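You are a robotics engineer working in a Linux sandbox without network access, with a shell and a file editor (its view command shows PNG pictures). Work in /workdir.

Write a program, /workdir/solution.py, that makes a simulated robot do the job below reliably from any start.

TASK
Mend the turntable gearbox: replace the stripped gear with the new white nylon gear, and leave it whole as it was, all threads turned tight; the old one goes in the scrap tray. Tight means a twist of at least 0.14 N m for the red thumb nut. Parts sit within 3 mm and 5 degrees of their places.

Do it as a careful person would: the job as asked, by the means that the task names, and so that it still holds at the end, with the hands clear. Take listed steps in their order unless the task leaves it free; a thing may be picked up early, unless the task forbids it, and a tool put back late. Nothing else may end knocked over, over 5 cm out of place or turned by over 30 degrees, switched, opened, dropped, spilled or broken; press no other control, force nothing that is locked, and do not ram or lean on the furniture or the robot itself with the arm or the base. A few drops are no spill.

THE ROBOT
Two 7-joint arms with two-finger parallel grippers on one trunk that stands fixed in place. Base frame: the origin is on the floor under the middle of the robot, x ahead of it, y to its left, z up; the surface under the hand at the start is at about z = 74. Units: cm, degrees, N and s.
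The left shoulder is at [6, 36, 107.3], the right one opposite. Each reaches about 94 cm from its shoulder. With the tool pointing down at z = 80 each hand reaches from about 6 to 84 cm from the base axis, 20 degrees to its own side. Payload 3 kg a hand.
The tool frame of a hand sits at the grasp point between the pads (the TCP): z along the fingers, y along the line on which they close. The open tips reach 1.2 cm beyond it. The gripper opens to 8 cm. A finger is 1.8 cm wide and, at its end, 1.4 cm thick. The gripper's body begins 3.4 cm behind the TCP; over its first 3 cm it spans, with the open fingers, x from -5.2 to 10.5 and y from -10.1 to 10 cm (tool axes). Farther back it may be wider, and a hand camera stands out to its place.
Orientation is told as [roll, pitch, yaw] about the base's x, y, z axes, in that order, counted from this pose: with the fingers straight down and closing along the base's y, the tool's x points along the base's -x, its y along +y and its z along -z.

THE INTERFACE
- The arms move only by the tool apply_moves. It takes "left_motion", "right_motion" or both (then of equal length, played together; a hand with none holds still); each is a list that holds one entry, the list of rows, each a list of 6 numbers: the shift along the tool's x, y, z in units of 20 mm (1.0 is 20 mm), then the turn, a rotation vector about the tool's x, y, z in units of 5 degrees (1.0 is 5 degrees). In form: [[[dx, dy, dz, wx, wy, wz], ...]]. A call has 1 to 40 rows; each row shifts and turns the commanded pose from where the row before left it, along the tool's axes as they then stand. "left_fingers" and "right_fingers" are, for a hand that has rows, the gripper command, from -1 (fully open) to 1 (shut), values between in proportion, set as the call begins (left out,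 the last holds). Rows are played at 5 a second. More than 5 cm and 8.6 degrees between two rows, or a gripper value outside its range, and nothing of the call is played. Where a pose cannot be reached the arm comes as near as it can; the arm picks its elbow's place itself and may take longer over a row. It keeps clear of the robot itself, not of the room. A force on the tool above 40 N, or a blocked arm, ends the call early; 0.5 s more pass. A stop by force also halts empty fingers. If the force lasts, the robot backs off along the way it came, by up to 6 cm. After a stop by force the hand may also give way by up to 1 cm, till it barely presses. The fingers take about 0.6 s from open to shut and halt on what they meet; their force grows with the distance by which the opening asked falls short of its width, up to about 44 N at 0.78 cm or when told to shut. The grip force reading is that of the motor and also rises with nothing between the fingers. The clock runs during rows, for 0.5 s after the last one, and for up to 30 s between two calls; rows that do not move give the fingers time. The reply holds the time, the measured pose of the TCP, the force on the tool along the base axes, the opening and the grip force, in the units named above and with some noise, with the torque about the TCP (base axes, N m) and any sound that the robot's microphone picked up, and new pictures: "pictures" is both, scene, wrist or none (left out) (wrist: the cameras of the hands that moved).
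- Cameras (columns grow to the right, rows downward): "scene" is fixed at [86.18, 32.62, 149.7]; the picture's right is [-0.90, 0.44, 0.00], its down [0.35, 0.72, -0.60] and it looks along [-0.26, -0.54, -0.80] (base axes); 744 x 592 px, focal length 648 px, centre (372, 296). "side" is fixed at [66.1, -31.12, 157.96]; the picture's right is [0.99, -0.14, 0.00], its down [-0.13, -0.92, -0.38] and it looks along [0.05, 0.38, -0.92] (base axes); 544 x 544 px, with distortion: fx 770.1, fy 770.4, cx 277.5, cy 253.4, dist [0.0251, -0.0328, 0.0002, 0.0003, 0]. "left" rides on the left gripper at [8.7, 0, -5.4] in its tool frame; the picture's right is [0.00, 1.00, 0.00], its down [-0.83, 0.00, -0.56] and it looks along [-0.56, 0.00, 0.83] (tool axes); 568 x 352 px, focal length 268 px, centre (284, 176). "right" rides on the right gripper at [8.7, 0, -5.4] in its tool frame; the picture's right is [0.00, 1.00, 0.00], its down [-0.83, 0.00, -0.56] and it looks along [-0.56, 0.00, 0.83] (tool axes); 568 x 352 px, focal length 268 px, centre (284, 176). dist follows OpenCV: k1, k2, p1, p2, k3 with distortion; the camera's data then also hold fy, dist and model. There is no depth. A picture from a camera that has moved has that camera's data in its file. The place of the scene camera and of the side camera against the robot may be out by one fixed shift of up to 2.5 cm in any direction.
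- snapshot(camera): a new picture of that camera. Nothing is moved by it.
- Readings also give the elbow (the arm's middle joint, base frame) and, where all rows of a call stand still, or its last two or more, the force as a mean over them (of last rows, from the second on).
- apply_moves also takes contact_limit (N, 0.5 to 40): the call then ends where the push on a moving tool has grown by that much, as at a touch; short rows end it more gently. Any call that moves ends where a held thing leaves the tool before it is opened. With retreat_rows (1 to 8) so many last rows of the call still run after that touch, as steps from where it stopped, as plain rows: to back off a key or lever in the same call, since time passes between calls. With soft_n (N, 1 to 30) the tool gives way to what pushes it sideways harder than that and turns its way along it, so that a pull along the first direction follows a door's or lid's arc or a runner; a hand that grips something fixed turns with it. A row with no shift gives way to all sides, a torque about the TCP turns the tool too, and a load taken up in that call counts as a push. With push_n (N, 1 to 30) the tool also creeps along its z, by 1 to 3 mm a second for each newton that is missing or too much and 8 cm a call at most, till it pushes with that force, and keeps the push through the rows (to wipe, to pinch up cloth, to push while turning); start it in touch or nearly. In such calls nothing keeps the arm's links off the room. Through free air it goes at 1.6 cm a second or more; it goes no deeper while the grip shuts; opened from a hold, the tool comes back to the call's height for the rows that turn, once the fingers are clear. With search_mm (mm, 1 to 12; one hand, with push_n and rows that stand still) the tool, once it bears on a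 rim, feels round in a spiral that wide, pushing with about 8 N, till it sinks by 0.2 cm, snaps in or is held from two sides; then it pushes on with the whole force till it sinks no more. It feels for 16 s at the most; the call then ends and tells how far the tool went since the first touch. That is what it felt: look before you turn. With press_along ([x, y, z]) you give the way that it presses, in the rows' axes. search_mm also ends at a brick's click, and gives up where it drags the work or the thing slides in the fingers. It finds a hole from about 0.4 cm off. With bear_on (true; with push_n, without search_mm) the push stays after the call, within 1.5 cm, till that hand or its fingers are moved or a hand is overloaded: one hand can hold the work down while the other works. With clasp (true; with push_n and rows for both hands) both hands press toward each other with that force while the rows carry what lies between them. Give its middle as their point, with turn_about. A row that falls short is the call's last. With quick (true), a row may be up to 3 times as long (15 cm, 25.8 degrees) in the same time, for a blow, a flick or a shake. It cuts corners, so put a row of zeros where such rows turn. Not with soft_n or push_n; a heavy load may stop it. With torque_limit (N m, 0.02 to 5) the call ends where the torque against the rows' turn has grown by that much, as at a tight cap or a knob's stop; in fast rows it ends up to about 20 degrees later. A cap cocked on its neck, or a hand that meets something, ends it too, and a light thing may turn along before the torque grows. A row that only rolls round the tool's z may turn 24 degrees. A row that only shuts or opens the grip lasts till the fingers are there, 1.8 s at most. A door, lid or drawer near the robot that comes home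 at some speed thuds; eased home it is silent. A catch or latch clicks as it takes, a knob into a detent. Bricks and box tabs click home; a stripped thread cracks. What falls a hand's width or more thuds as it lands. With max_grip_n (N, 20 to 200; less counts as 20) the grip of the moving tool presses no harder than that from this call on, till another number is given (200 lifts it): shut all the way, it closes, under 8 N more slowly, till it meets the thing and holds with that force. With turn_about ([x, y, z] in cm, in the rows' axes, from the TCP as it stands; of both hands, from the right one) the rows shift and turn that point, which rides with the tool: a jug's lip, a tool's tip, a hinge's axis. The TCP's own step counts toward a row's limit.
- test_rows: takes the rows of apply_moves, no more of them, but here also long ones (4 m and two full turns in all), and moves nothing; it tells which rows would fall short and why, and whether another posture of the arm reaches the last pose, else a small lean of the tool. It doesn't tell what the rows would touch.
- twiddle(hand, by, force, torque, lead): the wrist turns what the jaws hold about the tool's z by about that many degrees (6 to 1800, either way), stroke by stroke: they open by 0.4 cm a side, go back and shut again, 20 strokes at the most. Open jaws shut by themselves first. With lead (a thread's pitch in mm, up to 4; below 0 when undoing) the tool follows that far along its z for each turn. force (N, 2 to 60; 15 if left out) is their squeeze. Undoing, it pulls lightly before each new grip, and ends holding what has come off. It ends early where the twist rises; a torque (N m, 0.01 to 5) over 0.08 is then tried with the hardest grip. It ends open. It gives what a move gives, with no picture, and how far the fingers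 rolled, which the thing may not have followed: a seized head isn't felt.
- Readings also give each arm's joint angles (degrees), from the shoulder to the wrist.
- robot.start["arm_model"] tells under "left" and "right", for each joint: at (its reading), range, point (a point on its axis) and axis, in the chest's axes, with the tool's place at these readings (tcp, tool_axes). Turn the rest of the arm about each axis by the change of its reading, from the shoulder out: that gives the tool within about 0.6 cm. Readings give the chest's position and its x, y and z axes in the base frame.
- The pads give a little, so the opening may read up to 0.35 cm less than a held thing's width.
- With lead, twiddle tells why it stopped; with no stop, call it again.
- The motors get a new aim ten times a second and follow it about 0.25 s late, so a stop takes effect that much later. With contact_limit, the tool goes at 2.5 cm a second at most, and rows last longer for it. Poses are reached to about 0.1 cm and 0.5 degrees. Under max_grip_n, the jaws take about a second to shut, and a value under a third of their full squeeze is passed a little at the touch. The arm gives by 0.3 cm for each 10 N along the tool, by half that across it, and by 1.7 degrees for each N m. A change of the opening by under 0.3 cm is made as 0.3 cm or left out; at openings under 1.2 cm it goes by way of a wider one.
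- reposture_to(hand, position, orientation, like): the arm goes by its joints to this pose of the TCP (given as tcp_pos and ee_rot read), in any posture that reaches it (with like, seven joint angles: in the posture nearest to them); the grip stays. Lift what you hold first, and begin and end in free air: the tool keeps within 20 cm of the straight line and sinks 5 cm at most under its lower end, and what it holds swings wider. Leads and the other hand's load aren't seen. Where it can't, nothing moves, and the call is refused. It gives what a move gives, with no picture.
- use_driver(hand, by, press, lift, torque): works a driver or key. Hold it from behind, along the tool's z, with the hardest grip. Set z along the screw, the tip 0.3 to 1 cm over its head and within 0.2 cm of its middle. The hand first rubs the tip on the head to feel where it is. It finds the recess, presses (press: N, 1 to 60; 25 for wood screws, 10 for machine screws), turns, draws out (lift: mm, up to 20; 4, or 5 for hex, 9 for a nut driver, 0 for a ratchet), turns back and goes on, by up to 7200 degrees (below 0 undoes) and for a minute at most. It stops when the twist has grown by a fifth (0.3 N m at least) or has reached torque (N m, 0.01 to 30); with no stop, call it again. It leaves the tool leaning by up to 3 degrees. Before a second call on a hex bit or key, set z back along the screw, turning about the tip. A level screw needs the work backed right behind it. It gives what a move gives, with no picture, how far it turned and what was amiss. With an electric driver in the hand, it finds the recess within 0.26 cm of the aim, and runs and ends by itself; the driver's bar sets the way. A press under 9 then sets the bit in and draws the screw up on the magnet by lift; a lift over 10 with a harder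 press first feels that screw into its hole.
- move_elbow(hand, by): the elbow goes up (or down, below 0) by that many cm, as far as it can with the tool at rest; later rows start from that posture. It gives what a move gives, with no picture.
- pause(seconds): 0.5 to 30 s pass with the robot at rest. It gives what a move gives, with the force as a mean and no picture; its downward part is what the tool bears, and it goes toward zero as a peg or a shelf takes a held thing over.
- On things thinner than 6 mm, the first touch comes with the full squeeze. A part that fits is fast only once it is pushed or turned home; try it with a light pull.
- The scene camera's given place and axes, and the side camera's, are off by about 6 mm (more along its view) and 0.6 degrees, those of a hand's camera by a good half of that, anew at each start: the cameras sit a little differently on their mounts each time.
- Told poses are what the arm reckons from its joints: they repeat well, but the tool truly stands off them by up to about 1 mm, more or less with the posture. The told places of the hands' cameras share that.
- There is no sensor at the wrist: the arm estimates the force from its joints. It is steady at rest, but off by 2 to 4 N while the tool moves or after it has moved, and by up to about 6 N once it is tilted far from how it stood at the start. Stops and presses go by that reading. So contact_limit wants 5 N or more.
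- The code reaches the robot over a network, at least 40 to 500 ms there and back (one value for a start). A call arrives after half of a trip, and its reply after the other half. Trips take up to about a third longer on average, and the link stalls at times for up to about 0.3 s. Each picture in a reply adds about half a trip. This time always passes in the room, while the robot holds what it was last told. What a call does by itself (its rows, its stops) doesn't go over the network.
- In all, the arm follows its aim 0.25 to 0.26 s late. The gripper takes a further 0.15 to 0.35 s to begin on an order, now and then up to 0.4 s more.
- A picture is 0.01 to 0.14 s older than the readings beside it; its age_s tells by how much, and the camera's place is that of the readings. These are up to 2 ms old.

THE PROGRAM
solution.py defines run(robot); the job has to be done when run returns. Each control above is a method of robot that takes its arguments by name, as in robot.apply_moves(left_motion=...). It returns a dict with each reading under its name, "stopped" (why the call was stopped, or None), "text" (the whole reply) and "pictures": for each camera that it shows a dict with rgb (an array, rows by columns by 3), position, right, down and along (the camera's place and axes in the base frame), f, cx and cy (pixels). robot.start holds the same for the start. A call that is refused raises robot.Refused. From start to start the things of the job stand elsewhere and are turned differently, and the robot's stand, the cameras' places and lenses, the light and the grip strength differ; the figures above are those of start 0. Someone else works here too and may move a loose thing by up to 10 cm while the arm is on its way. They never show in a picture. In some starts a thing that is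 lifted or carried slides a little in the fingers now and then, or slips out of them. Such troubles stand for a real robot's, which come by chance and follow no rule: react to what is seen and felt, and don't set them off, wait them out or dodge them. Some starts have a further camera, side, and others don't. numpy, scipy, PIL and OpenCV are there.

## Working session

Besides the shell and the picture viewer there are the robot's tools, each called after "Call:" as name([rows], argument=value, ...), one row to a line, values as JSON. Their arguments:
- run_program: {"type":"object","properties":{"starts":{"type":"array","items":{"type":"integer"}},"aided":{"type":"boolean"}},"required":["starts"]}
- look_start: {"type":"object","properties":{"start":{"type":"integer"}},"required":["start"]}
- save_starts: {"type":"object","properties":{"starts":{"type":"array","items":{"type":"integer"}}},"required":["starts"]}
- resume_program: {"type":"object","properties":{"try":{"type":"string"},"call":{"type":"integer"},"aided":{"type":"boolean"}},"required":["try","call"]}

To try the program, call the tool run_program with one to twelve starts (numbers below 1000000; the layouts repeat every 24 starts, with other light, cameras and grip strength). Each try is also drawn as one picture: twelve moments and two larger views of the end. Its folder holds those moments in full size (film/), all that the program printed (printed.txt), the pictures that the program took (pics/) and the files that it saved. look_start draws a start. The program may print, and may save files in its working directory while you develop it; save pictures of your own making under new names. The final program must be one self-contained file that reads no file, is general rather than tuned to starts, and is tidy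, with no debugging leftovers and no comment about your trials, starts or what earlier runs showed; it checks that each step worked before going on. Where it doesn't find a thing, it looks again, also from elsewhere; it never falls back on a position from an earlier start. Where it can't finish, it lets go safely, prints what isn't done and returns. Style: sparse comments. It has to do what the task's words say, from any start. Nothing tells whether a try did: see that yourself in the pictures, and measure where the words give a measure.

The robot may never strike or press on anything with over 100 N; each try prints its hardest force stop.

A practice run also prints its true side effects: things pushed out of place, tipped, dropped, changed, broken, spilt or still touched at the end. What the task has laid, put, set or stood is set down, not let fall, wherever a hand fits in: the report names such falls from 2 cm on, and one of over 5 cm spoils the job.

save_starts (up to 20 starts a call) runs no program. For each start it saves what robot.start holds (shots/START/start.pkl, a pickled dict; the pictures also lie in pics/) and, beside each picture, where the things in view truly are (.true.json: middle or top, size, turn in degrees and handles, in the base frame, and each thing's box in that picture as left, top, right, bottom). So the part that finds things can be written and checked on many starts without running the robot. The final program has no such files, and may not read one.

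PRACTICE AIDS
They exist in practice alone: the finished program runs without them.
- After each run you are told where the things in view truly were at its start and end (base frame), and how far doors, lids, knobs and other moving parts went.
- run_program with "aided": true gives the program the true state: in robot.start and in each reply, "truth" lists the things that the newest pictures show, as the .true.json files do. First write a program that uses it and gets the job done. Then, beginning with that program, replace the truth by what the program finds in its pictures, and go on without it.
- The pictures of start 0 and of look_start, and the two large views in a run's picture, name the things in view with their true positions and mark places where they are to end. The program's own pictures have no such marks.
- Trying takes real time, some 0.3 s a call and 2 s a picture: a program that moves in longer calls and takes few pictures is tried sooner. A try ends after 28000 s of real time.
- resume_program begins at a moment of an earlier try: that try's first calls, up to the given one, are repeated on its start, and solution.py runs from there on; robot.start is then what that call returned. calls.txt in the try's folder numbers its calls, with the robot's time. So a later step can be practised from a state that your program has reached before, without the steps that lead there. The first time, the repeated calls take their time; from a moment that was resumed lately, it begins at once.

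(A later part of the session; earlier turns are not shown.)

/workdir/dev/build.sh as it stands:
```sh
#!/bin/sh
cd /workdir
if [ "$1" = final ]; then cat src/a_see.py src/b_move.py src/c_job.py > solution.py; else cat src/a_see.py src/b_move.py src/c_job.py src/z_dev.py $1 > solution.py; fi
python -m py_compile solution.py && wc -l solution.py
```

Call:
run_program(starts=[78,79,80,81,82,83,84,85,86,87,88,89], aided=true)

```text
start 78: the program ran to its end; ended at 1499 s after 814 calls; force stops 0; side effects: none; picture: runs/047_start78/film.png
truly, at the start (base frame, cm): gearbox case middle [69.3, 9.8, 77.4], turned 3.0 degrees; brass gear middle [66.4, 7.9, 78.4], turned 3.0 degrees; white nylon gear middle [79.7, 22.9, 75.0], turned -24.0 degrees; black gear middle [73.1, 8.2, 78.4], turned 3.0 degrees; gearbox cover middle [69.4, 8.0, 79.8], turned 3.0 degrees; red thumb nut middle [62.2, 7.7, 80.9], turned 3.0 degrees; red thumb nut middle [76.6, 8.3, 80.9], turned 3.0 degrees; stripped gear middle [69.7, 8.0, 78.4], turned 3.0 degrees; scrap tray top [77.7, -6.1, 74.4], turned 83.0 degrees; orange t-shirt middle [76.5, -26.5, 76.6], its own corners (two of the hem, then the upper outer ends) [[77.9, -16.6, 74.2], [70.8, -31.6, 74.2], [73.5, -32.6, 75.6], [82.7, -21.9, 74.1]], the middle of its top edge [74.1, -38.8, 74.8], 20% lying open; scrap tray middle [77.7, -6.1, 75.4], turned 83.0 degrees; blue t-shirt middle [74.5, 38.4, 76.6], its own corners (two of the hem, then the upper outer ends) [[65.7, 43.1, 74.2], [77.3, 31.3, 74.2], [79.2, 33.5, 75.6], [72.3, 45.8, 74.1]], the middle of its top edge [85.2, 32.0, 74.8], 20% lying open
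truly, at the end (base frame, cm): gearbox case middle [69.5, 9.8, 77.4], turned 3.0 degrees; brass gear middle [66.6, 7.8, 78.4], turned 3.0 degrees; white nylon gear middle [69.9, 8.0, 78.4], turned -107.0 degrees; black gear middle [73.2, 8.2, 78.4], turned 3.0 degrees; gearbox cover middle [69.5, 8.0, 79.8], turned 3.0 degrees; red thumb nut middle [62.4, 7.6, 80.9], turned 85.0 degrees; red thumb nut middle [76.8, 8.4, 80.9], turned 6.0 degrees; stripped gear middle [77.7, -6.1, 75.4], turned 0.0 degrees; scrap tray top [77.7, -6.1, 74.4], turned 83.0 degrees; blue t-shirt middle [74.5, 38.4, 76.6], its own corners (two of the hem, then the upper outer ends) [[65.7, 43.1, 74.2], [77.3, 31.3, 74.2], [79.2, 33.5, 75.6], [72.3, 45.8, 74.1]], the middle of its top edge [85.2, 32.0, 74.8], 20% lying open; orange t-shirt middle [76.5, -26.5, 76.6], its own corners (two of the hem, then the upper outer ends) [[77.9, -16.6, 74.2], [70.8, -31.6, 74.2], [73.5, -32.6, 75.6], [82.7, -21.9, 74.1]], the middle of its top edge [74.1, -38.8, 74.8], 20% lying open; folded teal t-shirt middle [73.4, 63.1, 77.1], turned -89.0 degrees; folded teal t-shirt middle [73.7, 62.3, 75.0], turned -91.0 degrees
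T#296 take_cover_off: the cover slipped out of the left hand
T#530 start_nut: the first nut slipped out of the left hand

start 79: the program ran to its end; ended at 1286 s after 692 calls; force stops 0; side effects: none; picture: runs/047_start79/film.png
truly, at the start (base frame, cm): gearbox case middle [74.2, -6.3, 77.4], turned -1.0 degrees; brass gear middle [71.1, -8.1, 78.4], turned -1.0 degrees; white nylon gear middle [76.1, 4.4, 75.0], turned -5.0 degrees; black gear middle [77.8, -8.2, 78.4], turned -1.0 degrees; gearbox cover middle [74.1, -8.1, 79.8], turned -1.0 degrees; red thumb nut middle [66.9, -8.0, 80.9], turned -1.0 degrees; red thumb nut middle [81.3, -8.3, 80.9], turned -1.0 degrees; stripped gear middle [74.4, -8.1, 78.4], turned -1.0 degrees; scrap tray top [72.2, -22.1, 74.4], turned -85.0 degrees; blue t-shirt middle [74.5, 23.4, 76.6], its own corners (two of the hem, then the upper outer ends) [[65.7, 28.1, 74.2], [77.3, 16.3, 74.2], [79.2, 18.5, 75.6], [72.3, 30.8, 74.1]], the middle of its top edge [85.2, 17.0, 74.8], 20% lying open; scrap tray middle [72.2, -22.1, 75.4], turned -85.0 degrees; orange t-shirt middle [76.5, -41.5, 76.6], its own corners (two of the hem, then the upper outer ends) [[77.9, -31.6, 74.2], [70.8, -46.6, 74.2], [73.5, -47.6, 75.6], [82.7, -36.9, 74.1]], the middle of its top edge [74.1, -53.8, 74.8], 20% lying open; folded teal t-shirt middle [73.4, 48.1, 77.1], turned -89.0 degrees; folded teal t-shirt middle [73.7, 47.3, 75.0], turned -91.0 degrees; rack jaw middle [88.5, 2.5, 76.5], turned 165.0 degrees
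truly, at the end (base frame, cm): gearbox case middle [74.2, -6.2, 77.4], turned -1.0 degrees; brass gear middle [71.2, -7.9, 78.4], turned -1.0 degrees; white nylon gear middle [74.5, -8.0, 78.4], turned -61.0 degrees; black gear middle [77.9, -8.1, 78.4], turned -1.0 degrees; gearbox cover middle [74.2, -8.1, 79.8], turned -1.0 degrees; red thumb nut middle [67.0, -7.9, 80.9], turned 134.0 degrees; red thumb nut middle [81.4, -8.2, 80.9], turned -93.0 degrees; stripped gear middle [72.0, -22.2, 75.4], turned -30.0 degrees; scrap tray top [72.2, -22.1, 74.4], turned -85.0 degrees; folded teal t-shirt middle [73.4, 48.1, 77.1], turned -89.0 degrees; scrap tray middle [72.2, -22.1, 75.4], turned -85.0 degrees; blue t-shirt middle [74.5, 23.4, 76.6], its own corners (two of the hem, then the upper outer ends) [[65.7, 28.1, 74.2], [77.3, 16.3, 74.2], [79.2, 18.5, 75.6], [72.3, 30.8, 74.1]], the middle of its top edge [85.2, 17.0, 74.8], 20% lying open; orange t-shirt middle [76.5, -41.5, 76.6], its own corners (two of the hem, then the upper outer ends) [[77.9, -31.6, 74.2], [70.8, -46.6, 74.2], [73.5, -47.6, 75.6], [82.7, -36.9, 74.1]], the middle of its top edge [74.1, -53.8, 74.8], 20% lying open; folded teal t-shirt middle [73.7, 47.3, 75.0], turned -91.0 degrees

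start 80: the program ran to its end; ended at 1765 s after 907 calls; force stops 0; side effects: none; picture: runs/047_start80/film.png
truly, at the start (base frame, cm): gearbox case middle [74.8, 2.1, 77.4], turned -8.0 degrees; brass gear middle [71.5, 0.7, 78.4], turned -8.0 degrees; white nylon gear middle [76.2, 16.4, 75.0], turned -16.0 degrees; black gear middle [78.2, -0.3, 78.4], turned -8.0 degrees; gearbox cover middle [74.5, 0.3, 79.8], turned -8.0 degrees; red thumb nut middle [67.4, 1.3, 80.9], turned -8.0 degrees; red thumb nut middle [81.6, -0.8, 80.9], turned -8.0 degrees; stripped gear middle [74.8, 0.2, 78.4], turned -8.0 degrees; scrap tray top [69.2, -14.0, 74.4], turned -122.0 degrees; scrap tray middle [69.2, -14.0, 75.4], turned -122.0 degrees; blue t-shirt middle [74.5, 33.4, 76.6], its own corners (two of the hem, then the upper outer ends) [[65.7, 38.1, 74.2], [77.3, 26.3, 74.2], [79.2, 28.5, 75.6], [72.3, 40.8, 74.1]], the middle of its top edge [85.2, 27.0, 74.8], 20% lying open; orange t-shirt middle [76.5, -31.5, 76.6], its own corners (two of the hem, then the upper outer ends) [[77.9, -21.6, 74.2], [70.8, -36.6, 74.2], [73.5, -37.6, 75.6], [82.7, -26.9, 74.1]], the middle of its top edge [74.1, -43.8, 74.8], 20% lying open; folded teal t-shirt middle [73.4, 58.1, 77.1], turned -89.0 degrees
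truly, at the end (base frame, cm): gearbox case middle [74.8, 2.0, 77.4], turned -8.0 degrees; brass gear middle [71.6, 0.7, 78.4], turned -8.0 degrees; white nylon gear middle [74.8, 0.2, 78.4], turned -38.0 degrees; black gear middle [78.2, -0.3, 78.4], turned -8.0 degrees; gearbox cover middle [74.6, 0.2, 79.8], turned -9.0 degrees; red thumb nut middle [67.4, 1.2, 80.9], turned -131.0 degrees; red thumb nut middle [81.7, -0.8, 80.9], turned -18.0 degrees; stripped gear middle [69.4, -13.9, 75.4], turned -15.0 degrees; scrap tray top [69.2, -14.0, 74.4], turned -122.0 degrees; blue t-shirt middle [74.5, 33.4, 76.6], its own corners (two of the hem, then the upper outer ends) [[65.7, 38.1, 74.2], [77.3, 26.3, 74.2], [79.2, 28.5, 75.6], [72.3, 40.8, 74.1]], the middle of its top edge [85.2, 27.0, 74.8], 20% lying open; orange t-shirt middle [76.5, -31.5, 76.6], its own corners (two of the hem, then the upper outer ends) [[77.9, -21.6, 74.2], [70.8, -36.6, 74.2], [73.5, -37.6, 75.6], [82.7, -26.9, 74.1]], the middle of its top edge [74.1, -43.8, 74.8], 20% lying open; scrap tray middle [69.2, -14.0, 75.4], turned -122.0 degrees; folded teal t-shirt middle [73.4, 58.1, 77.1], turned -89.0 degrees; folded teal t-shirt middle [73.7, 57.3, 75.0], turned -91.0 degrees
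T#182 set_down: the first nut slipped out of the right hand
T#259 set_down: the first nut slipped out of the left hand
T#279 pick: the first nut has been moved
T#491 set_down: the new gear slipped out of the left hand

start 81: the program ran to its end; ended at 1312 s after 718 calls; force stops 0; side effects: none; picture: runs/047_start81/film.png
truly, at the start (base frame, cm): gearbox case middle [64.3, -3.7, 77.4], turned 21.0 degrees; brass gear middle [62.1, -6.5, 78.4], turned 21.0 degrees; white nylon gear middle [77.8, 13.9, 75.0], turned 25.0 degrees; black gear middle [68.4, -4.1, 78.4], turned 21.0 degrees; gearbox cover middle [64.9, -5.4, 79.8], turned 21.0 degrees; red thumb nut middle [58.2, -8.0, 80.9], turned 21.0 degrees; red thumb nut middle [71.6, -2.8, 80.9], turned 21.0 degrees; stripped gear middle [65.2, -5.3, 78.4], turned 21.0 degrees; scrap tray top [69.0, -22.2, 74.4], turned -96.0 degrees; scrap tray middle [69.0, -22.2, 75.4], turned -96.0 degrees; orange t-shirt middle [76.5, -36.5, 76.6], its own corners (two of the hem, then the upper outer ends) [[77.9, -26.6, 74.2], [70.8, -41.6, 74.2], [73.5, -42.6, 75.6], [82.7, -31.9, 74.1]], the middle of its top edge [74.1, -48.8, 74.8], 20% lying open; blue t-shirt middle [74.5, 28.4, 76.6], its own corners (two of the hem, then the upper outer ends) [[65.7, 33.1, 74.2], [77.3, 21.3, 74.2], [79.2, 23.5, 75.6], [72.3, 35.8, 74.1]], the middle of its top edge [85.2, 22.0, 74.8], 20% lying open; folded teal t-shirt middle [73.4, 53.1, 77.1], turned -89.0 degrees
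truly, at the end (base frame, cm): gearbox case middle [64.2, -3.7, 77.4], turned 21.0 degrees; brass gear middle [62.1, -6.4, 78.4], turned 22.0 degrees; white nylon gear middle [65.2, -5.2, 78.4], turned -8.0 degrees; black gear middle [68.3, -4.0, 78.4], turned 22.0 degrees; gearbox cover middle [64.9, -5.3, 79.8], turned 21.0 degrees; red thumb nut middle [58.2, -8.0, 80.9], turned -3.0 degrees; red thumb nut middle [71.6, -2.7, 80.9], turned 31.0 degrees; stripped gear middle [69.0, -21.9, 75.4], turned -59.0 degrees; scrap tray top [69.0, -22.2, 74.4], turned -96.0 degrees; scrap tray middle [69.0, -22.2, 75.4], turned -96.0 degrees; blue t-shirt middle [74.5, 28.4, 76.6], its own corners (two of the hem, then the upper outer ends) [[65.7, 33.1, 74.2], [77.3, 21.3, 74.2], [79.2, 23.5, 75.6], [72.3, 35.8, 74.1]], the middle of its top edge [85.2, 22.0, 74.8], 20% lying open; orange t-shirt middle [76.5, -36.5, 76.6], its own corners (two of the hem, then the upper outer ends) [[77.9, -26.6, 74.2], [70.8, -41.6, 74.2], [73.5, -42.6, 75.6], [82.7, -31.9, 74.1]], the middle of its top edge [74.1, -48.8, 74.8], 20% lying open; folded teal t-shirt middle [73.4, 53.1, 77.1], turned -89.0 degrees; folded teal t-shirt middle [73.7, 52.3, 75.0], turned -91.0 degrees
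T#547 pick: the second nut has been moved

start 82: the program ran to its end; ended at 1363 s after 720 calls; force stops 0; side effects: none; picture: runs/047_start82/film.png
truly, at the start (base frame, cm): gearbox case middle [74.3, -4.9, 77.4], turned 0.0 degrees; brass gear middle [71.3, -6.7, 78.4], turned 0.0 degrees; white nylon gear middle [81.1, 8.6, 75.0], turned 1.0 degrees; black gear middle [78.0, -6.7, 78.4], turned 0.0 degrees; gearbox cover middle [74.3, -6.7, 79.8], turned 0.0 degrees; red thumb nut middle [67.1, -6.7, 80.9], turned 0.0 degrees; red thumb nut middle [81.5, -6.7, 80.9], turned 0.0 degrees; stripped gear middle [74.6, -6.7, 78.4], turned 0.0 degrees; scrap tray top [75.3, -18.1, 74.4], turned -96.0 degrees; blue t-shirt middle [79.5, 28.4, 76.6], its own corners (two of the hem, then the upper outer ends) [[70.7, 33.1, 74.2], [82.3, 21.3, 74.2], [84.2, 23.5, 75.6], [77.3, 35.8, 74.1]], the middle of its top edge [90.2, 22.0, 74.8], 20% lying open; scrap tray middle [75.3, -18.1, 75.4], turned -96.0 degrees; orange t-shirt middle [81.5, -36.5, 76.6], its own corners (two of the hem, then the upper outer ends) [[82.9, -26.6, 74.2], [75.8, -41.6, 74.2], [78.5, -42.6, 75.6], [87.7, -31.9, 74.1]], the middle of its top edge [79.1, -48.8, 74.8], 20% lying open; folded teal t-shirt middle [78.4, 53.1, 77.1], turned -89.0 degrees
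truly, at the end (base frame, cm): gearbox case middle [74.3, -4.9, 77.4], turned 1.0 degrees; brass gear middle [71.4, -6.8, 78.4], turned 1.0 degrees; white nylon gear middle [74.7, -6.7, 78.4], turned -39.0 degrees; black gear middle [78.0, -6.7, 78.4], turned 1.0 degrees; gearbox cover middle [74.3, -6.7, 79.8], turned 0.0 degrees; red thumb nut middle [67.1, -6.8, 80.9], turned 46.0 degrees; red thumb nut middle [81.5, -6.7, 80.9], turned -27.0 degrees; stripped gear middle [75.2, -18.1, 75.4], turned -14.0 degrees; scrap tray top [75.3, -18.1, 74.4], turned -96.0 degrees; blue t-shirt middle [79.5, 28.4, 76.6], its own corners (two of the hem, then the upper outer ends) [[70.7, 33.1, 74.2], [82.3, 21.3, 74.2], [84.2, 23.5, 75.6], [77.3, 35.8, 74.1]], the middle of its top edge [90.2, 22.0, 74.8], 20% lying open; scrap tray middle [75.3, -18.1, 75.4], turned -96.0 degrees; orange t-shirt middle [81.5, -36.5, 76.6], its own corners (two of the hem, then the upper outer ends) [[82.9, -26.6, 74.2], [75.8, -41.6, 74.2], [78.5, -42.6, 75.6], [87.7, -31.9, 74.1]], the middle of its top edge [79.1, -48.8, 74.8], 20% lying open
T#294 pick: the new gear has been moved

start 83: the program ran to its end; ended at 1382 s after 688 calls; force stops 0; side effects: none; picture: runs/047_start83/film.png
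truly, at the start (base frame, cm): gearbox case middle [72.6, -8.9, 77.4], turned 34.0 degrees; brass gear middle [71.1, -12.1, 78.4], turned 34.0 degrees; white nylon gear middle [79.4, 5.0, 75.0], turned -14.0 degrees; black gear middle [76.7, -8.3, 78.4], turned 34.0 degrees; gearbox cover middle [73.6, -10.4, 79.8], turned 34.0 degrees; red thumb nut middle [67.6, -14.4, 80.9], turned 34.0 degrees; red thumb nut middle [79.6, -6.4, 80.9], turned 34.0 degrees; stripped gear middle [73.9, -10.2, 78.4], turned 34.0 degrees; scrap tray top [74.1, -28.5, 74.4], turned -88.0 degrees; scrap tray middle [74.1, -28.5, 75.4], turned -88.0 degrees; orange t-shirt middle [81.5, -41.5, 76.6], its own corners (two of the hem, then the upper outer ends) [[82.9, -31.6, 74.2], [75.8, -46.6, 74.2], [78.5, -47.6, 75.6], [87.7, -36.9, 74.1]], the middle of its top edge [79.1, -53.8, 74.8], 20% lying open; blue t-shirt middle [79.5, 23.4, 76.6], its own corners (two of the hem, then the upper outer ends) [[70.7, 28.1, 74.2], [82.3, 16.3, 74.2], [84.2, 18.5, 75.6], [77.3, 30.8, 74.1]], the middle of its top edge [90.2, 17.0, 74.8], 20% lying open
truly, at the end (base frame, cm): gearbox case middle [72.7, -8.8, 77.4], turned 34.0 degrees; brass gear middle [71.2, -12.0, 78.4], turned 34.0 degrees; white nylon gear middle [73.9, -10.1, 78.4], turned -27.0 degrees; black gear middle [76.7, -8.3, 78.4], turned 34.0 degrees; gearbox cover middle [73.7, -10.4, 79.8], turned 34.0 degrees; red thumb nut middle [67.7, -14.3, 80.9], turned -115.0 degrees; red thumb nut middle [79.7, -6.4, 80.9], turned 18.0 degrees; stripped gear middle [74.0, -28.5, 75.4], turned -60.0 degrees; scrap tray top [74.1, -28.5, 74.4], turned -88.0 degrees; scrap tray middle [74.1, -28.5, 75.4], turned -88.0 degrees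; folded teal t-shirt middle [78.4, 48.1, 77.1], turned -89.0 degrees; blue t-shirt middle [79.5, 23.4, 76.6], its own corners (two of the hem, then the upper outer ends) [[70.7, 28.1, 74.2], [82.3, 16.3, 74.2], [84.2, 18.5, 75.6], [77.3, 30.8, 74.1]], the middle of its top edge [90.2, 17.0, 74.8], 20% lying open; orange t-shirt middle [81.5, -41.5, 76.6], its own corners (two of the hem, then the upper outer ends) [[82.9, -31.6, 74.2], [75.8, -46.6, 74.2], [78.5, -47.6, 75.6], [87.7, -36.9, 74.1]], the middle of its top edge [79.1, -53.8, 74.8], 20% lying open; folded teal t-shirt middle [78.7, 47.3, 75.0], turned -91.0 degrees

start 84: the program ran to its end; ended at 1305 s after 682 calls; force stops 0; side effects: none; picture: runs/047_start84/film.png
truly, at the start (base frame, cm): gearbox case middle [76.1, 5.8, 77.4], turned 18.0 degrees; brass gear middle [73.8, 3.1, 78.4], turned 18.0 degrees; white nylon gear middle [73.8, 19.2, 75.0], turned -24.0 degrees; black gear middle [80.1, 5.2, 78.4], turned 18.0 degrees; gearbox cover middle [76.6, 4.1, 79.8], turned 18.0 degrees; red thumb nut middle [69.8, 1.8, 80.9], turned 18.0 degrees; red thumb nut middle [83.5, 6.3, 80.9], turned 18.0 degrees; stripped gear middle [76.9, 4.2, 78.4], turned 18.0 degrees; scrap tray top [74.3, -9.6, 74.4], turned -95.0 degrees; blue t-shirt middle [74.5, 38.4, 76.6], its own corners (two of the hem, then the upper outer ends) [[65.7, 43.1, 74.2], [77.3, 31.3, 74.2], [79.2, 33.5, 75.6], [72.3, 45.8, 74.1]], the middle of its top edge [85.2, 32.0, 74.8], 20% lying open; orange t-shirt middle [76.5, -26.5, 76.6], its own corners (two of the hem, then the upper outer ends) [[77.9, -16.6, 74.2], [70.8, -31.6, 74.2], [73.5, -32.6, 75.6], [82.7, -21.9, 74.1]], the middle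 of its top edge [74.1, -38.8, 74.8], 20% lying open; scrap tray middle [74.3, -9.6, 75.4], turned -95.0 degrees
truly, at the end (base frame, cm): gearbox case middle [76.1, 5.8, 77.4], turned 18.0 degrees; brass gear middle [73.9, 3.1, 78.4], turned 18.0 degrees; white nylon gear middle [77.0, 4.2, 78.4], turned -63.0 degrees; black gear middle [80.2, 5.3, 78.4], turned 19.0 degrees; gearbox cover middle [76.7, 4.1, 79.8], turned 18.0 degrees; red thumb nut middle [69.8, 1.8, 80.9], turned -9.0 degrees; red thumb nut middle [83.5, 6.4, 80.9], turned -1.0 degrees; stripped gear middle [74.2, -9.5, 75.4], turned -59.0 degrees; scrap tray top [74.3, -9.6, 74.4], turned -95.0 degrees; blue t-shirt middle [74.5, 38.4, 76.6], its own corners (two of the hem, then the upper outer ends) [[65.7, 43.1, 74.2], [77.3, 31.3, 74.2], [79.2, 33.5, 75.6], [72.3, 45.8, 74.1]], the middle of its top edge [85.2, 32.0, 74.8], 20% lying open; orange t-shirt middle [76.5, -26.5, 76.6], its own corners (two of the hem, then the upper outer ends) [[77.9, -16.6, 74.2], [70.8, -31.6, 74.2], [73.5, -32.6, 75.6], [82.7, -21.9, 74.1]], the middle of its top edge [74.1, -38.8, 74.8], 20% lying open; scrap tray middle [74.3, -9.6, 75.4], turned -95.0 degrees; folded teal t-shirt middle [73.4, 63.1, 77.1], turned -89.0 degrees; folded teal t-shirt middle [73.7, 62.3, 75.0], turned -91.0 degrees

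start 85: the program ran to its end; ended at 1301 s after 619 calls; force stops 0; side effects: none; picture: runs/047_start85/film.png
truly, at the start (base frame, cm): gearbox case middle [67.0, 10.6, 77.4], turned 6.0 degrees; brass gear middle [64.2, 8.5, 78.4], turned 6.0 degrees; white nylon gear middle [79.1, 22.2, 75.0], turned -2.0 degrees; black gear middle [70.9, 9.2, 78.4], turned 6.0 degrees; gearbox cover middle [67.2, 8.8, 79.8], turned 6.0 degrees; red thumb nut middle [60.1, 8.1, 80.9], turned 6.0 degrees; red thumb nut middle [74.4, 9.5, 80.9], turned 6.0 degrees; stripped gear middle [67.5, 8.9, 78.4], turned 6.0 degrees; scrap tray top [77.8, -5.0, 74.4], turned 41.0 degrees; orange t-shirt middle [76.5, -26.5, 76.6], its own corners (two of the hem, then the upper outer ends) [[77.9, -16.6, 74.2], [70.8, -31.6, 74.2], [73.5, -32.6, 75.6], [82.7, -21.9, 74.1]], the middle of its top edge [74.1, -38.8, 74.8], 20% lying open; scrap tray middle [77.8, -5.0, 75.4], turned 41.0 degrees; blue t-shirt middle [74.5, 38.4, 76.6], its own corners (two of the hem, then the upper outer ends) [[65.7, 43.1, 74.2], [77.3, 31.3, 74.2], [79.2, 33.5, 75.6], [72.3, 45.8, 74.1]], the middle of its top edge [85.2, 32.0, 74.8], 20% lying open
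truly, at the end (base frame, cm): gearbox case middle [67.0, 10.7, 77.4], turned 6.0 degrees; brass gear middle [64.2, 8.6, 78.4], turned 5.0 degrees; white nylon gear middle [67.5, 8.9, 78.4], turned -54.0 degrees; black gear middle [70.8, 9.2, 78.4], turned 6.0 degrees; gearbox cover middle [67.2, 8.8, 79.8], turned 6.0 degrees; red thumb nut middle [60.0, 8.2, 80.9], turned 43.0 degrees; red thumb nut middle [74.3, 9.6, 80.9], turned 30.0 degrees; stripped gear middle [77.8, -4.9, 75.4], turned 1.0 degrees; scrap tray top [77.8, -5.0, 74.4], turned 41.0 degrees; blue t-shirt middle [74.5, 38.4, 76.6], its own corners (two of the hem, then the upper outer ends) [[65.7, 43.1, 74.2], [77.3, 31.3, 74.2], [79.2, 33.5, 75.6], [72.3, 45.8, 74.1]], the middle of its top edge [85.2, 32.0, 74.8], 20% lying open; orange t-shirt middle [76.5, -26.5, 76.6], its own corners (two of the hem, then the upper outer ends) [[77.9, -16.6, 74.2], [70.8, -31.6, 74.2], [73.5, -32.6, 75.6], [82.7, -21.9, 74.1]], the middle of its top edge [74.1, -38.8, 74.8], 20% lying open; folded teal t-shirt middle [73.4, 63.1, 77.1], turned -89.0 degrees; folded teal t-shirt middle [73.7, 62.3, 75.0], turned -91.0 degrees

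start 86: the program ran to its end; ended at 1286 s after 635 calls; force stops 0; side effects: none; picture: runs/047_start86/film.png
truly, at the start (base frame, cm): gearbox case middle [66.9, 1.6, 77.4], turned -11.0 degrees; brass gear middle [63.6, 0.4, 78.4], turned -11.0 degrees; white nylon gear middle [78.4, 14.4, 75.0], turned -32.0 degrees; black gear middle [70.2, -0.9, 78.4], turned -11.0 degrees; gearbox cover middle [66.6, -0.2, 79.8], turned -11.0 degrees; red thumb nut middle [59.5, 1.2, 80.9], turned -11.0 degrees; red thumb nut middle [73.6, -1.5, 80.9], turned -11.0 degrees; stripped gear middle [66.9, -0.2, 78.4], turned -11.0 degrees; scrap tray top [72.1, -15.2, 74.4], turned -95.0 degrees; blue t-shirt middle [74.5, 33.4, 76.6], its own corners (two of the hem, then the upper outer ends) [[65.7, 38.1, 74.2], [77.3, 26.3, 74.2], [79.2, 28.5, 75.6], [72.3, 40.8, 74.1]], the middle of its top edge [85.2, 27.0, 74.8], 20% lying open; scrap tray middle [72.1, -15.2, 75.4], turned -95.0 degrees; orange t-shirt middle [76.5, -31.5, 76.6], its own corners (two of the hem, then the upper outer ends) [[77.9, -21.6, 74.2], [70.8, -36.6, 74.2], [73.5, -37.6, 75.6], [82.7, -26.9, 74.1]], the middle of its top edge [74.1, -43.8, 74.8], 20% lying open; rack jaw middle [88.5, 12.5, 76.5], turned 165.0 degrees
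truly, at the end (base frame, cm): gearbox case middle [66.9, 1.5, 77.4], turned -11.0 degrees; brass gear middle [63.6, 0.3, 78.4], turned -11.0 degrees; white nylon gear middle [66.9, -0.3, 78.4], turned -151.0 degrees; black gear middle [70.2, -0.9, 78.4], turned -11.0 degrees; gearbox cover middle [66.5, -0.3, 79.8], turned -11.0 degrees; red thumb nut middle [59.5, 1.2, 80.9], turned -41.0 degrees; red thumb nut middle [73.6, -1.6, 80.9], turned 68.0 degrees; stripped gear middle [71.9, -15.3, 75.4], turned -45.0 degrees; scrap tray top [72.1, -15.2, 74.4], turned -95.0 degrees; blue t-shirt middle [74.5, 33.4, 76.6], its own corners (two of the hem, then the upper outer ends) [[65.7, 38.1, 74.2], [77.3, 26.3, 74.2], [79.2, 28.5, 75.6], [72.3, 40.8, 74.1]], the middle of its top edge [85.2, 27.0, 74.8], 20% lying open; orange t-shirt middle [76.5, -31.5, 76.6], its own corners (two of the hem, then the upper outer ends) [[77.9, -21.6, 74.2], [70.8, -36.6, 74.2], [73.5, -37.6, 75.6], [82.7, -26.9, 74.1]], the middle of its top edge [74.1, -43.8, 74.8], 20% lying open; scrap tray middle [72.1, -15.2, 75.4], turned -95.0 degrees; folded teal t-shirt middle [73.4, 58.1, 77.1], turned -89.0 degrees; folded teal t-shirt middle [73.7, 57.3, 75.0], turned -91.0 degrees

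start 87: the program ran to its end; ended at 1430 s after 642 calls; force stops 0; side effects: none; picture: runs/047_start87/film.png
truly, at the start (base frame, cm): gearbox case middle [68.2, 3.3, 77.4], turned -8.0 degrees; brass gear middle [65.0, 2.0, 78.4], turned -8.0 degrees; white nylon gear middle [73.8, 17.3, 75.0], turned -25.0 degrees; black gear middle [71.6, 1.0, 78.4], turned -8.0 degrees; gearbox cover middle [68.0, 1.6, 79.8], turned -8.0 degrees; red thumb nut middle [60.8, 2.6, 80.9], turned -8.0 degrees; red thumb nut middle [75.1, 0.5, 80.9], turned -8.0 degrees; stripped gear middle [68.3, 1.5, 78.4], turned -8.0 degrees; scrap tray top [71.3, -13.5, 74.4], turned -92.0 degrees; blue t-shirt middle [74.5, 33.4, 76.6], its own corners (two of the hem, then the upper outer ends) [[65.7, 38.1, 74.2], [77.3, 26.3, 74.2], [79.2, 28.5, 75.6], [72.3, 40.8, 74.1]], the middle of its top edge [85.2, 27.0, 74.8], 20% lying open; rack jaw middle [88.5, 12.5, 76.5], turned 165.0 degrees; scrap tray middle [71.3, -13.5, 75.4], turned -92.0 degrees; orange t-shirt middle [76.5, -31.5, 76.6], its own corners (two of the hem, then the upper outer ends) [[77.9, -21.6, 74.2], [70.8, -36.6, 74.2], [73.5, -37.6, 75.6], [82.7, -26.9, 74.1]], the middle of its top edge [74.1, -43.8, 74.8], 20% lying open
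truly, at the end (base frame, cm): gearbox case middle [68.2, 3.4, 77.4], turned -8.0 degrees; brass gear middle [65.0, 2.1, 78.4], turned -8.0 degrees; white nylon gear middle [68.3, 1.6, 78.4], turned -68.0 degrees; black gear middle [71.6, 1.1, 78.4], turned -8.0 degrees; gearbox cover middle [68.0, 1.6, 79.8], turned -8.0 degrees; red thumb nut middle [60.9, 2.7, 80.9], turned -93.0 degrees; red thumb nut middle [75.1, 0.6, 80.9], turned -44.0 degrees; stripped gear middle [71.2, -13.5, 75.4], turned -30.0 degrees; scrap tray top [71.3, -13.5, 74.4], turned -92.0 degrees; blue t-shirt middle [74.5, 33.4, 76.6], its own corners (two of the hem, then the upper outer ends) [[65.7, 38.1, 74.2], [77.3, 26.3, 74.2], [79.2, 28.5, 75.6], [72.3, 40.8, 74.1]], the middle of its top edge [85.2, 27.0, 74.8], 20% lying open; orange t-shirt middle [76.5, -31.5, 76.6], its own corners (two of the hem, then the upper outer ends) [[77.9, -21.6, 74.2], [70.8, -36.6, 74.2], [73.5, -37.6, 75.6], [82.7, -26.9, 74.1]], the middle of its top edge [74.1, -43.8, 74.8], 20% lying open; folded teal t-shirt middle [73.4, 58.1, 77.1], turned -89.0 degrees; scrap tray middle [71.3, -13.5, 75.4], turned -92.0 degrees; folded teal t-shirt middle [73.7, 57.3, 75.0], turned -91.0 degrees

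start 88: the program ran to its end; ended at 1344 s after 721 calls; force stops 0; side effects: none; picture: runs/047_start88/film.png
truly, at the start (base frame, cm): gearbox case middle [77.0, 1.0, 77.4], turned 1.0 degrees; brass gear middle [74.0, -0.9, 78.4], turned 1.0 degrees; white nylon gear middle [79.5, 18.7, 75.0], turned 2.0 degrees; black gear middle [80.7, -0.8, 78.4], turned 1.0 degrees; gearbox cover middle [77.0, -0.8, 79.8], turned 1.0 degrees; red thumb nut middle [69.8, -1.0, 80.9], turned 1.0 degrees; red thumb nut middle [84.2, -0.7, 80.9], turned 1.0 degrees; stripped gear middle [77.3, -0.8, 78.4], turned 1.0 degrees; scrap tray top [68.5, -14.5, 74.4], turned -104.0 degrees; blue t-shirt middle [74.5, 33.4, 76.6], its own corners (two of the hem, then the upper outer ends) [[65.7, 38.1, 74.2], [77.3, 26.3, 74.2], [79.2, 28.5, 75.6], [72.3, 40.8, 74.1]], the middle of its top edge [85.2, 27.0, 74.8], 20% lying open; scrap tray middle [68.5, -14.5, 75.4], turned -104.0 degrees; orange t-shirt middle [76.5, -31.5, 76.6], its own corners (two of the hem, then the upper outer ends) [[77.9, -21.6, 74.2], [70.8, -36.6, 74.2], [73.5, -37.6, 75.6], [82.7, -26.9, 74.1]], the middle of its top edge [74.1, -43.8, 74.8], 20% lying open; rack jaw middle [88.5, 12.5, 76.5], turned 165.0 degrees; folded teal t-shirt middle [73.4, 58.1, 77.1], turned -89.0 degrees; folded teal t-shirt middle [73.7, 57.3, 75.0], turned -91.0 degrees
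truly, at the end (base frame, cm): gearbox case middle [77.0, 0.9, 77.4], turned 1.0 degrees; brass gear middle [74.1, -0.9, 78.4], turned 2.0 degrees; white nylon gear middle [77.4, -0.8, 78.4], turned -59.0 degrees; black gear middle [80.8, -0.8, 78.4], turned 0.0 degrees; gearbox cover middle [77.1, -0.9, 79.8], turned 1.0 degrees; red thumb nut middle [69.9, -1.0, 80.9], turned 158.0 degrees; red thumb nut middle [84.3, -0.7, 80.9], turned 19.0 degrees; stripped gear middle [68.4, -14.6, 75.4], turned -30.0 degrees; scrap tray top [68.5, -14.5, 74.4], turned -104.0 degrees; orange t-shirt middle [76.5, -31.5, 76.6], its own corners (two of the hem, then the upper outer ends) [[77.9, -21.6, 74.2], [70.8, -36.6, 74.2], [73.5, -37.6, 75.6], [82.7, -26.9, 74.1]], the middle of its top edge [74.1, -43.8, 74.8], 20% lying open; blue t-shirt middle [74.5, 33.4, 76.6], its own corners (two of the hem, then the upper outer ends) [[65.7, 38.1, 74.2], [77.3, 26.3, 74.2], [79.2, 28.5, 75.6], [72.3, 40.8, 74.1]], the middle of its top edge [85.2, 27.0, 74.8], 20% lying open; scrap tray middle [68.5, -14.5, 75.4], turned -104.0 degrees; folded teal t-shirt middle [73.4, 58.1, 77.1], turned -89.0 degrees; folded teal t-shirt middle [73.7, 57.3, 75.0], turned -91.0 degrees

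start 89: the program ran to its end; ended at 1237 s after 653 calls; force stops 0; side effects: none; picture: runs/047_start89/film.png
truly, at the start (base frame, cm): gearbox case middle [69.1, -2.1, 77.4], turned 11.0 degrees; brass gear middle [66.5, -4.4, 78.4], turned 11.0 degrees; white nylon gear middle [74.4, 13.9, 75.0], turned -16.0 degrees; black gear middle [73.1, -3.1, 78.4], turned 11.0 degrees; gearbox cover middle [69.5, -3.8, 79.8], turned 11.0 degrees; red thumb nut middle [62.4, -5.2, 80.9], turned 11.0 degrees; red thumb nut middle [76.5, -2.5, 80.9], turned 11.0 degrees; stripped gear middle [69.8, -3.8, 78.4], turned 11.0 degrees; scrap tray top [69.9, -17.2, 74.4], turned -79.0 degrees; scrap tray middle [69.9, -17.2, 75.4], turned -79.0 degrees; blue t-shirt middle [74.5, 28.4, 76.6], its own corners (two of the hem, then the upper outer ends) [[65.7, 33.1, 74.2], [77.3, 21.3, 74.2], [79.2, 23.5, 75.6], [72.3, 35.8, 74.1]], the middle of its top edge [85.2, 22.0, 74.8], 20% lying open; orange t-shirt middle [76.5, -36.5, 76.6], its own corners (two of the hem, then the upper outer ends) [[77.9, -26.6, 74.2], [70.8, -41.6, 74.2], [73.5, -42.6, 75.6], [82.7, -31.9, 74.1]], the middle of its top edge [74.1, -48.8, 74.8], 20% lying open
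truly, at the end (base frame, cm): gearbox case middle [69.1, -2.0, 77.4], turned 11.0 degrees; brass gear middle [66.5, -4.3, 78.4], turned 11.0 degrees; white nylon gear middle [69.8, -3.6, 78.4], turned -99.0 degrees; black gear middle [73.1, -3.0, 78.4], turned 11.0 degrees; gearbox cover middle [69.5, -3.7, 79.8], turned 11.0 degrees; red thumb nut middle [62.4, -5.1, 80.9], turned 68.0 degrees; red thumb nut middle [76.5, -2.3, 80.9], turned 64.0 degrees; stripped gear middle [69.8, -17.2, 75.4], turned -30.0 degrees; scrap tray top [70.0, -17.2, 74.4], turned -79.0 degrees; blue t-shirt middle [74.5, 28.4, 76.6], its own corners (two of the hem, then the upper outer ends) [[65.7, 33.1, 74.2], [77.3, 21.3, 74.2], [79.2, 23.5, 75.6], [72.3, 35.8, 74.1]], the middle of its top edge [85.2, 22.0, 74.8], 20% lying open; orange t-shirt middle [76.5, -36.5, 76.6], its own corners (two of the hem, then the upper outer ends) [[77.9, -26.6, 74.2], [70.8, -41.6, 74.2], [73.5, -42.6, 75.6], [82.7, -31.9, 74.1]], the middle of its top edge [74.1, -48.8, 74.8], 20% lying open; scrap tray middle [70.0, -17.2, 75.4], turned -79.0 degrees; folded teal t-shirt middle [73.4, 53.1, 77.1], turned -89.0 degrees; folded teal t-shirt middle [73.7, 52.3, 75.0], turned -91.0 degrees
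```

```bash
cd /workdir; n=$(grep -n "> tighten" runs/047_start89/log.txt | head -1 | cut -d: -f1); sed -n "$n,$((n+90))p" runs/047_start89/log.txt | sed 's/^ *//' | grep -A22 -m1 twiddle | cut -c1-330; echo; for r in runs/047_start*; do [ -f $r/log.txt ] && echo $(basename $r) $(grep -E "twiddle|> tighten" $r/log.txt | sed -E 's/.*> tighten.*/|/; s/.*torque was reached.*/T/; s/.*twiddle.*(torque[^=]).*/T/; s/^ *#.*twiddle.*/-/' | tr -d '\n') $(grep -c -i crack $r/log.txt); done
```

```text
#503 946 r twiddle [61.91, -5.44, 81.75] [0.1, 0.1, 35.8] F [0.2, -0.3, -0.1] w 3.26 0.1 by=720.00 force=40.00 torque=0.20 lead=1.00 fingers rolled: 264.0 | strokes: 4 | stopped: the twist at the wrist rose to the torque asked for
#504 948 r  [61.91, -5.43, 81.75] [0.1, 0.1, 35.8] F [0.2, -0.3, -0.2] w 3.55 0.1 fingers=0.10 
#505 949 r  [62.01, -5.26, 81.79] [-0.1, 0.2, 74.5] F [-0.1, 0.0, 0.8] w 3.55 0.1  
#506 950 r  [62.01, -5.37, 81.77] [0.3, -0.2, 73.6] F [0.3, 0.7, 0.8] w 3.55 0.0  
#507 951 r  [62.01, -5.36, 81.76] [0.0, 0.2, 73.6] F [0.7, 0.7, 0.7] w 3.55 0.0  
#508 964 r twiddle [61.96, -5.34, 81.75] [0.1, 0.1, 69.0] F [0.7, 0.0, 0.7] w 3.26 0.0 by=720.00 force=40.00 torque=0.20 lead=1.00 fingers rolled: 2.0 | strokes: 2 | stopped: the twist at the wrist rose to the torque asked for
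#509 965 r  [61.96, -5.34, 81.76] [0.1, 0.1, 69.0] F [0.7, 0.1, 0.7] w 3.55 0.0 fingers=0.10 
#510 966 r  [61.97, -5.29, 81.76] [0.1, 0.1, 74.1] F [0.2, -0.2, -0.4] w 3.55 0.1  
#511 967 r  [62.04, -5.43, 81.77] [0.1, 0.1, 73.4] F [-0.2, 1.5, -0.6] w 3.55 0.0  
#512 968 r  [62.01, -5.32, 81.73] [-0.2, -0.1, 73.8] F [-0.4, 1.2, -0.2] w 3.55 0.1  
#513 970 r  [62.0, -5.32, 81.71] [-0.1, -0.1, 73.8] F [-1.5, 0.5, 0.5] w 2.04 36.8 max_grip_n=40.00 fingers=1.00 
#514 972 r  [62.02, -5.33, 81.71] [0.0, -0.2, 54.2] F [1.2, 0.1, 1.1] w 2.07 37.1  
#515 973 r  [62.01, -5.33, 81.71] [0.0, -0.2, 53.6] F [0.4, 1.0, 1.2] w 3.55 0.0 fingers=0.10 
#516 975 r  [61.94, -5.31, 83.69] [0.0, -0.2, 53.6] F [0.1, 0.8, -0.9] w 3.55 0.0  
> locate right
#517 976 r  [61.95, -5.32, 85.46] [0.0, -0.2, 53.6] F [0.8, 0.6, -0.1] w 3.55 0.2  
#518 978 r  [69.02, -3.88, 86.08] [-0.4, 0.0, 101.7] F [-0.8, 1.4, 1.6] w 3.55 0.0  
#520 PIC 81 right case(68.7, -2.2, 77.4, 12.0, 0) white(69.3, -3.8, 78.4, -98.0, 0) cover(69.0, -3.9, 79.8, 11.0, 0) nut(62.0, -5.4, 80.9, 68.0, 0)
#521 982 r  [69.04, -3.91, 86.09] [0.1, -0.3, 11.7] F [0.2, 1.3, 0.7] w 3.55 0.1  
#523 PIC 82 right 
fit [68.91 -3.94 74.   11.73  0.    0.  ] 0.80
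fit [68.91 -3.94 74.   11.73  0.    0.  ] 0.80
< locate [view,view] case [68.91 -3.94 11.73]

047_start78 |TT|TT 0
047_start79 |TT|TT 0
047_start80 |TT|TT 0
047_start81 |TT|TT 0
047_start82 |TT|TT 0
047_start83 |TT|TT 0
047_start84 |TT|TT 0
047_start85 |TT|TT 0
047_start86 |TT|TT 0
047_start87 |TT|TT 0
047_start88 |TT|TT 0
047_start89 |TT|TT 0
```

```bash
cd /workdir; dev/build.sh dev/f_drop.py
```

```text
1582 solution.py
```

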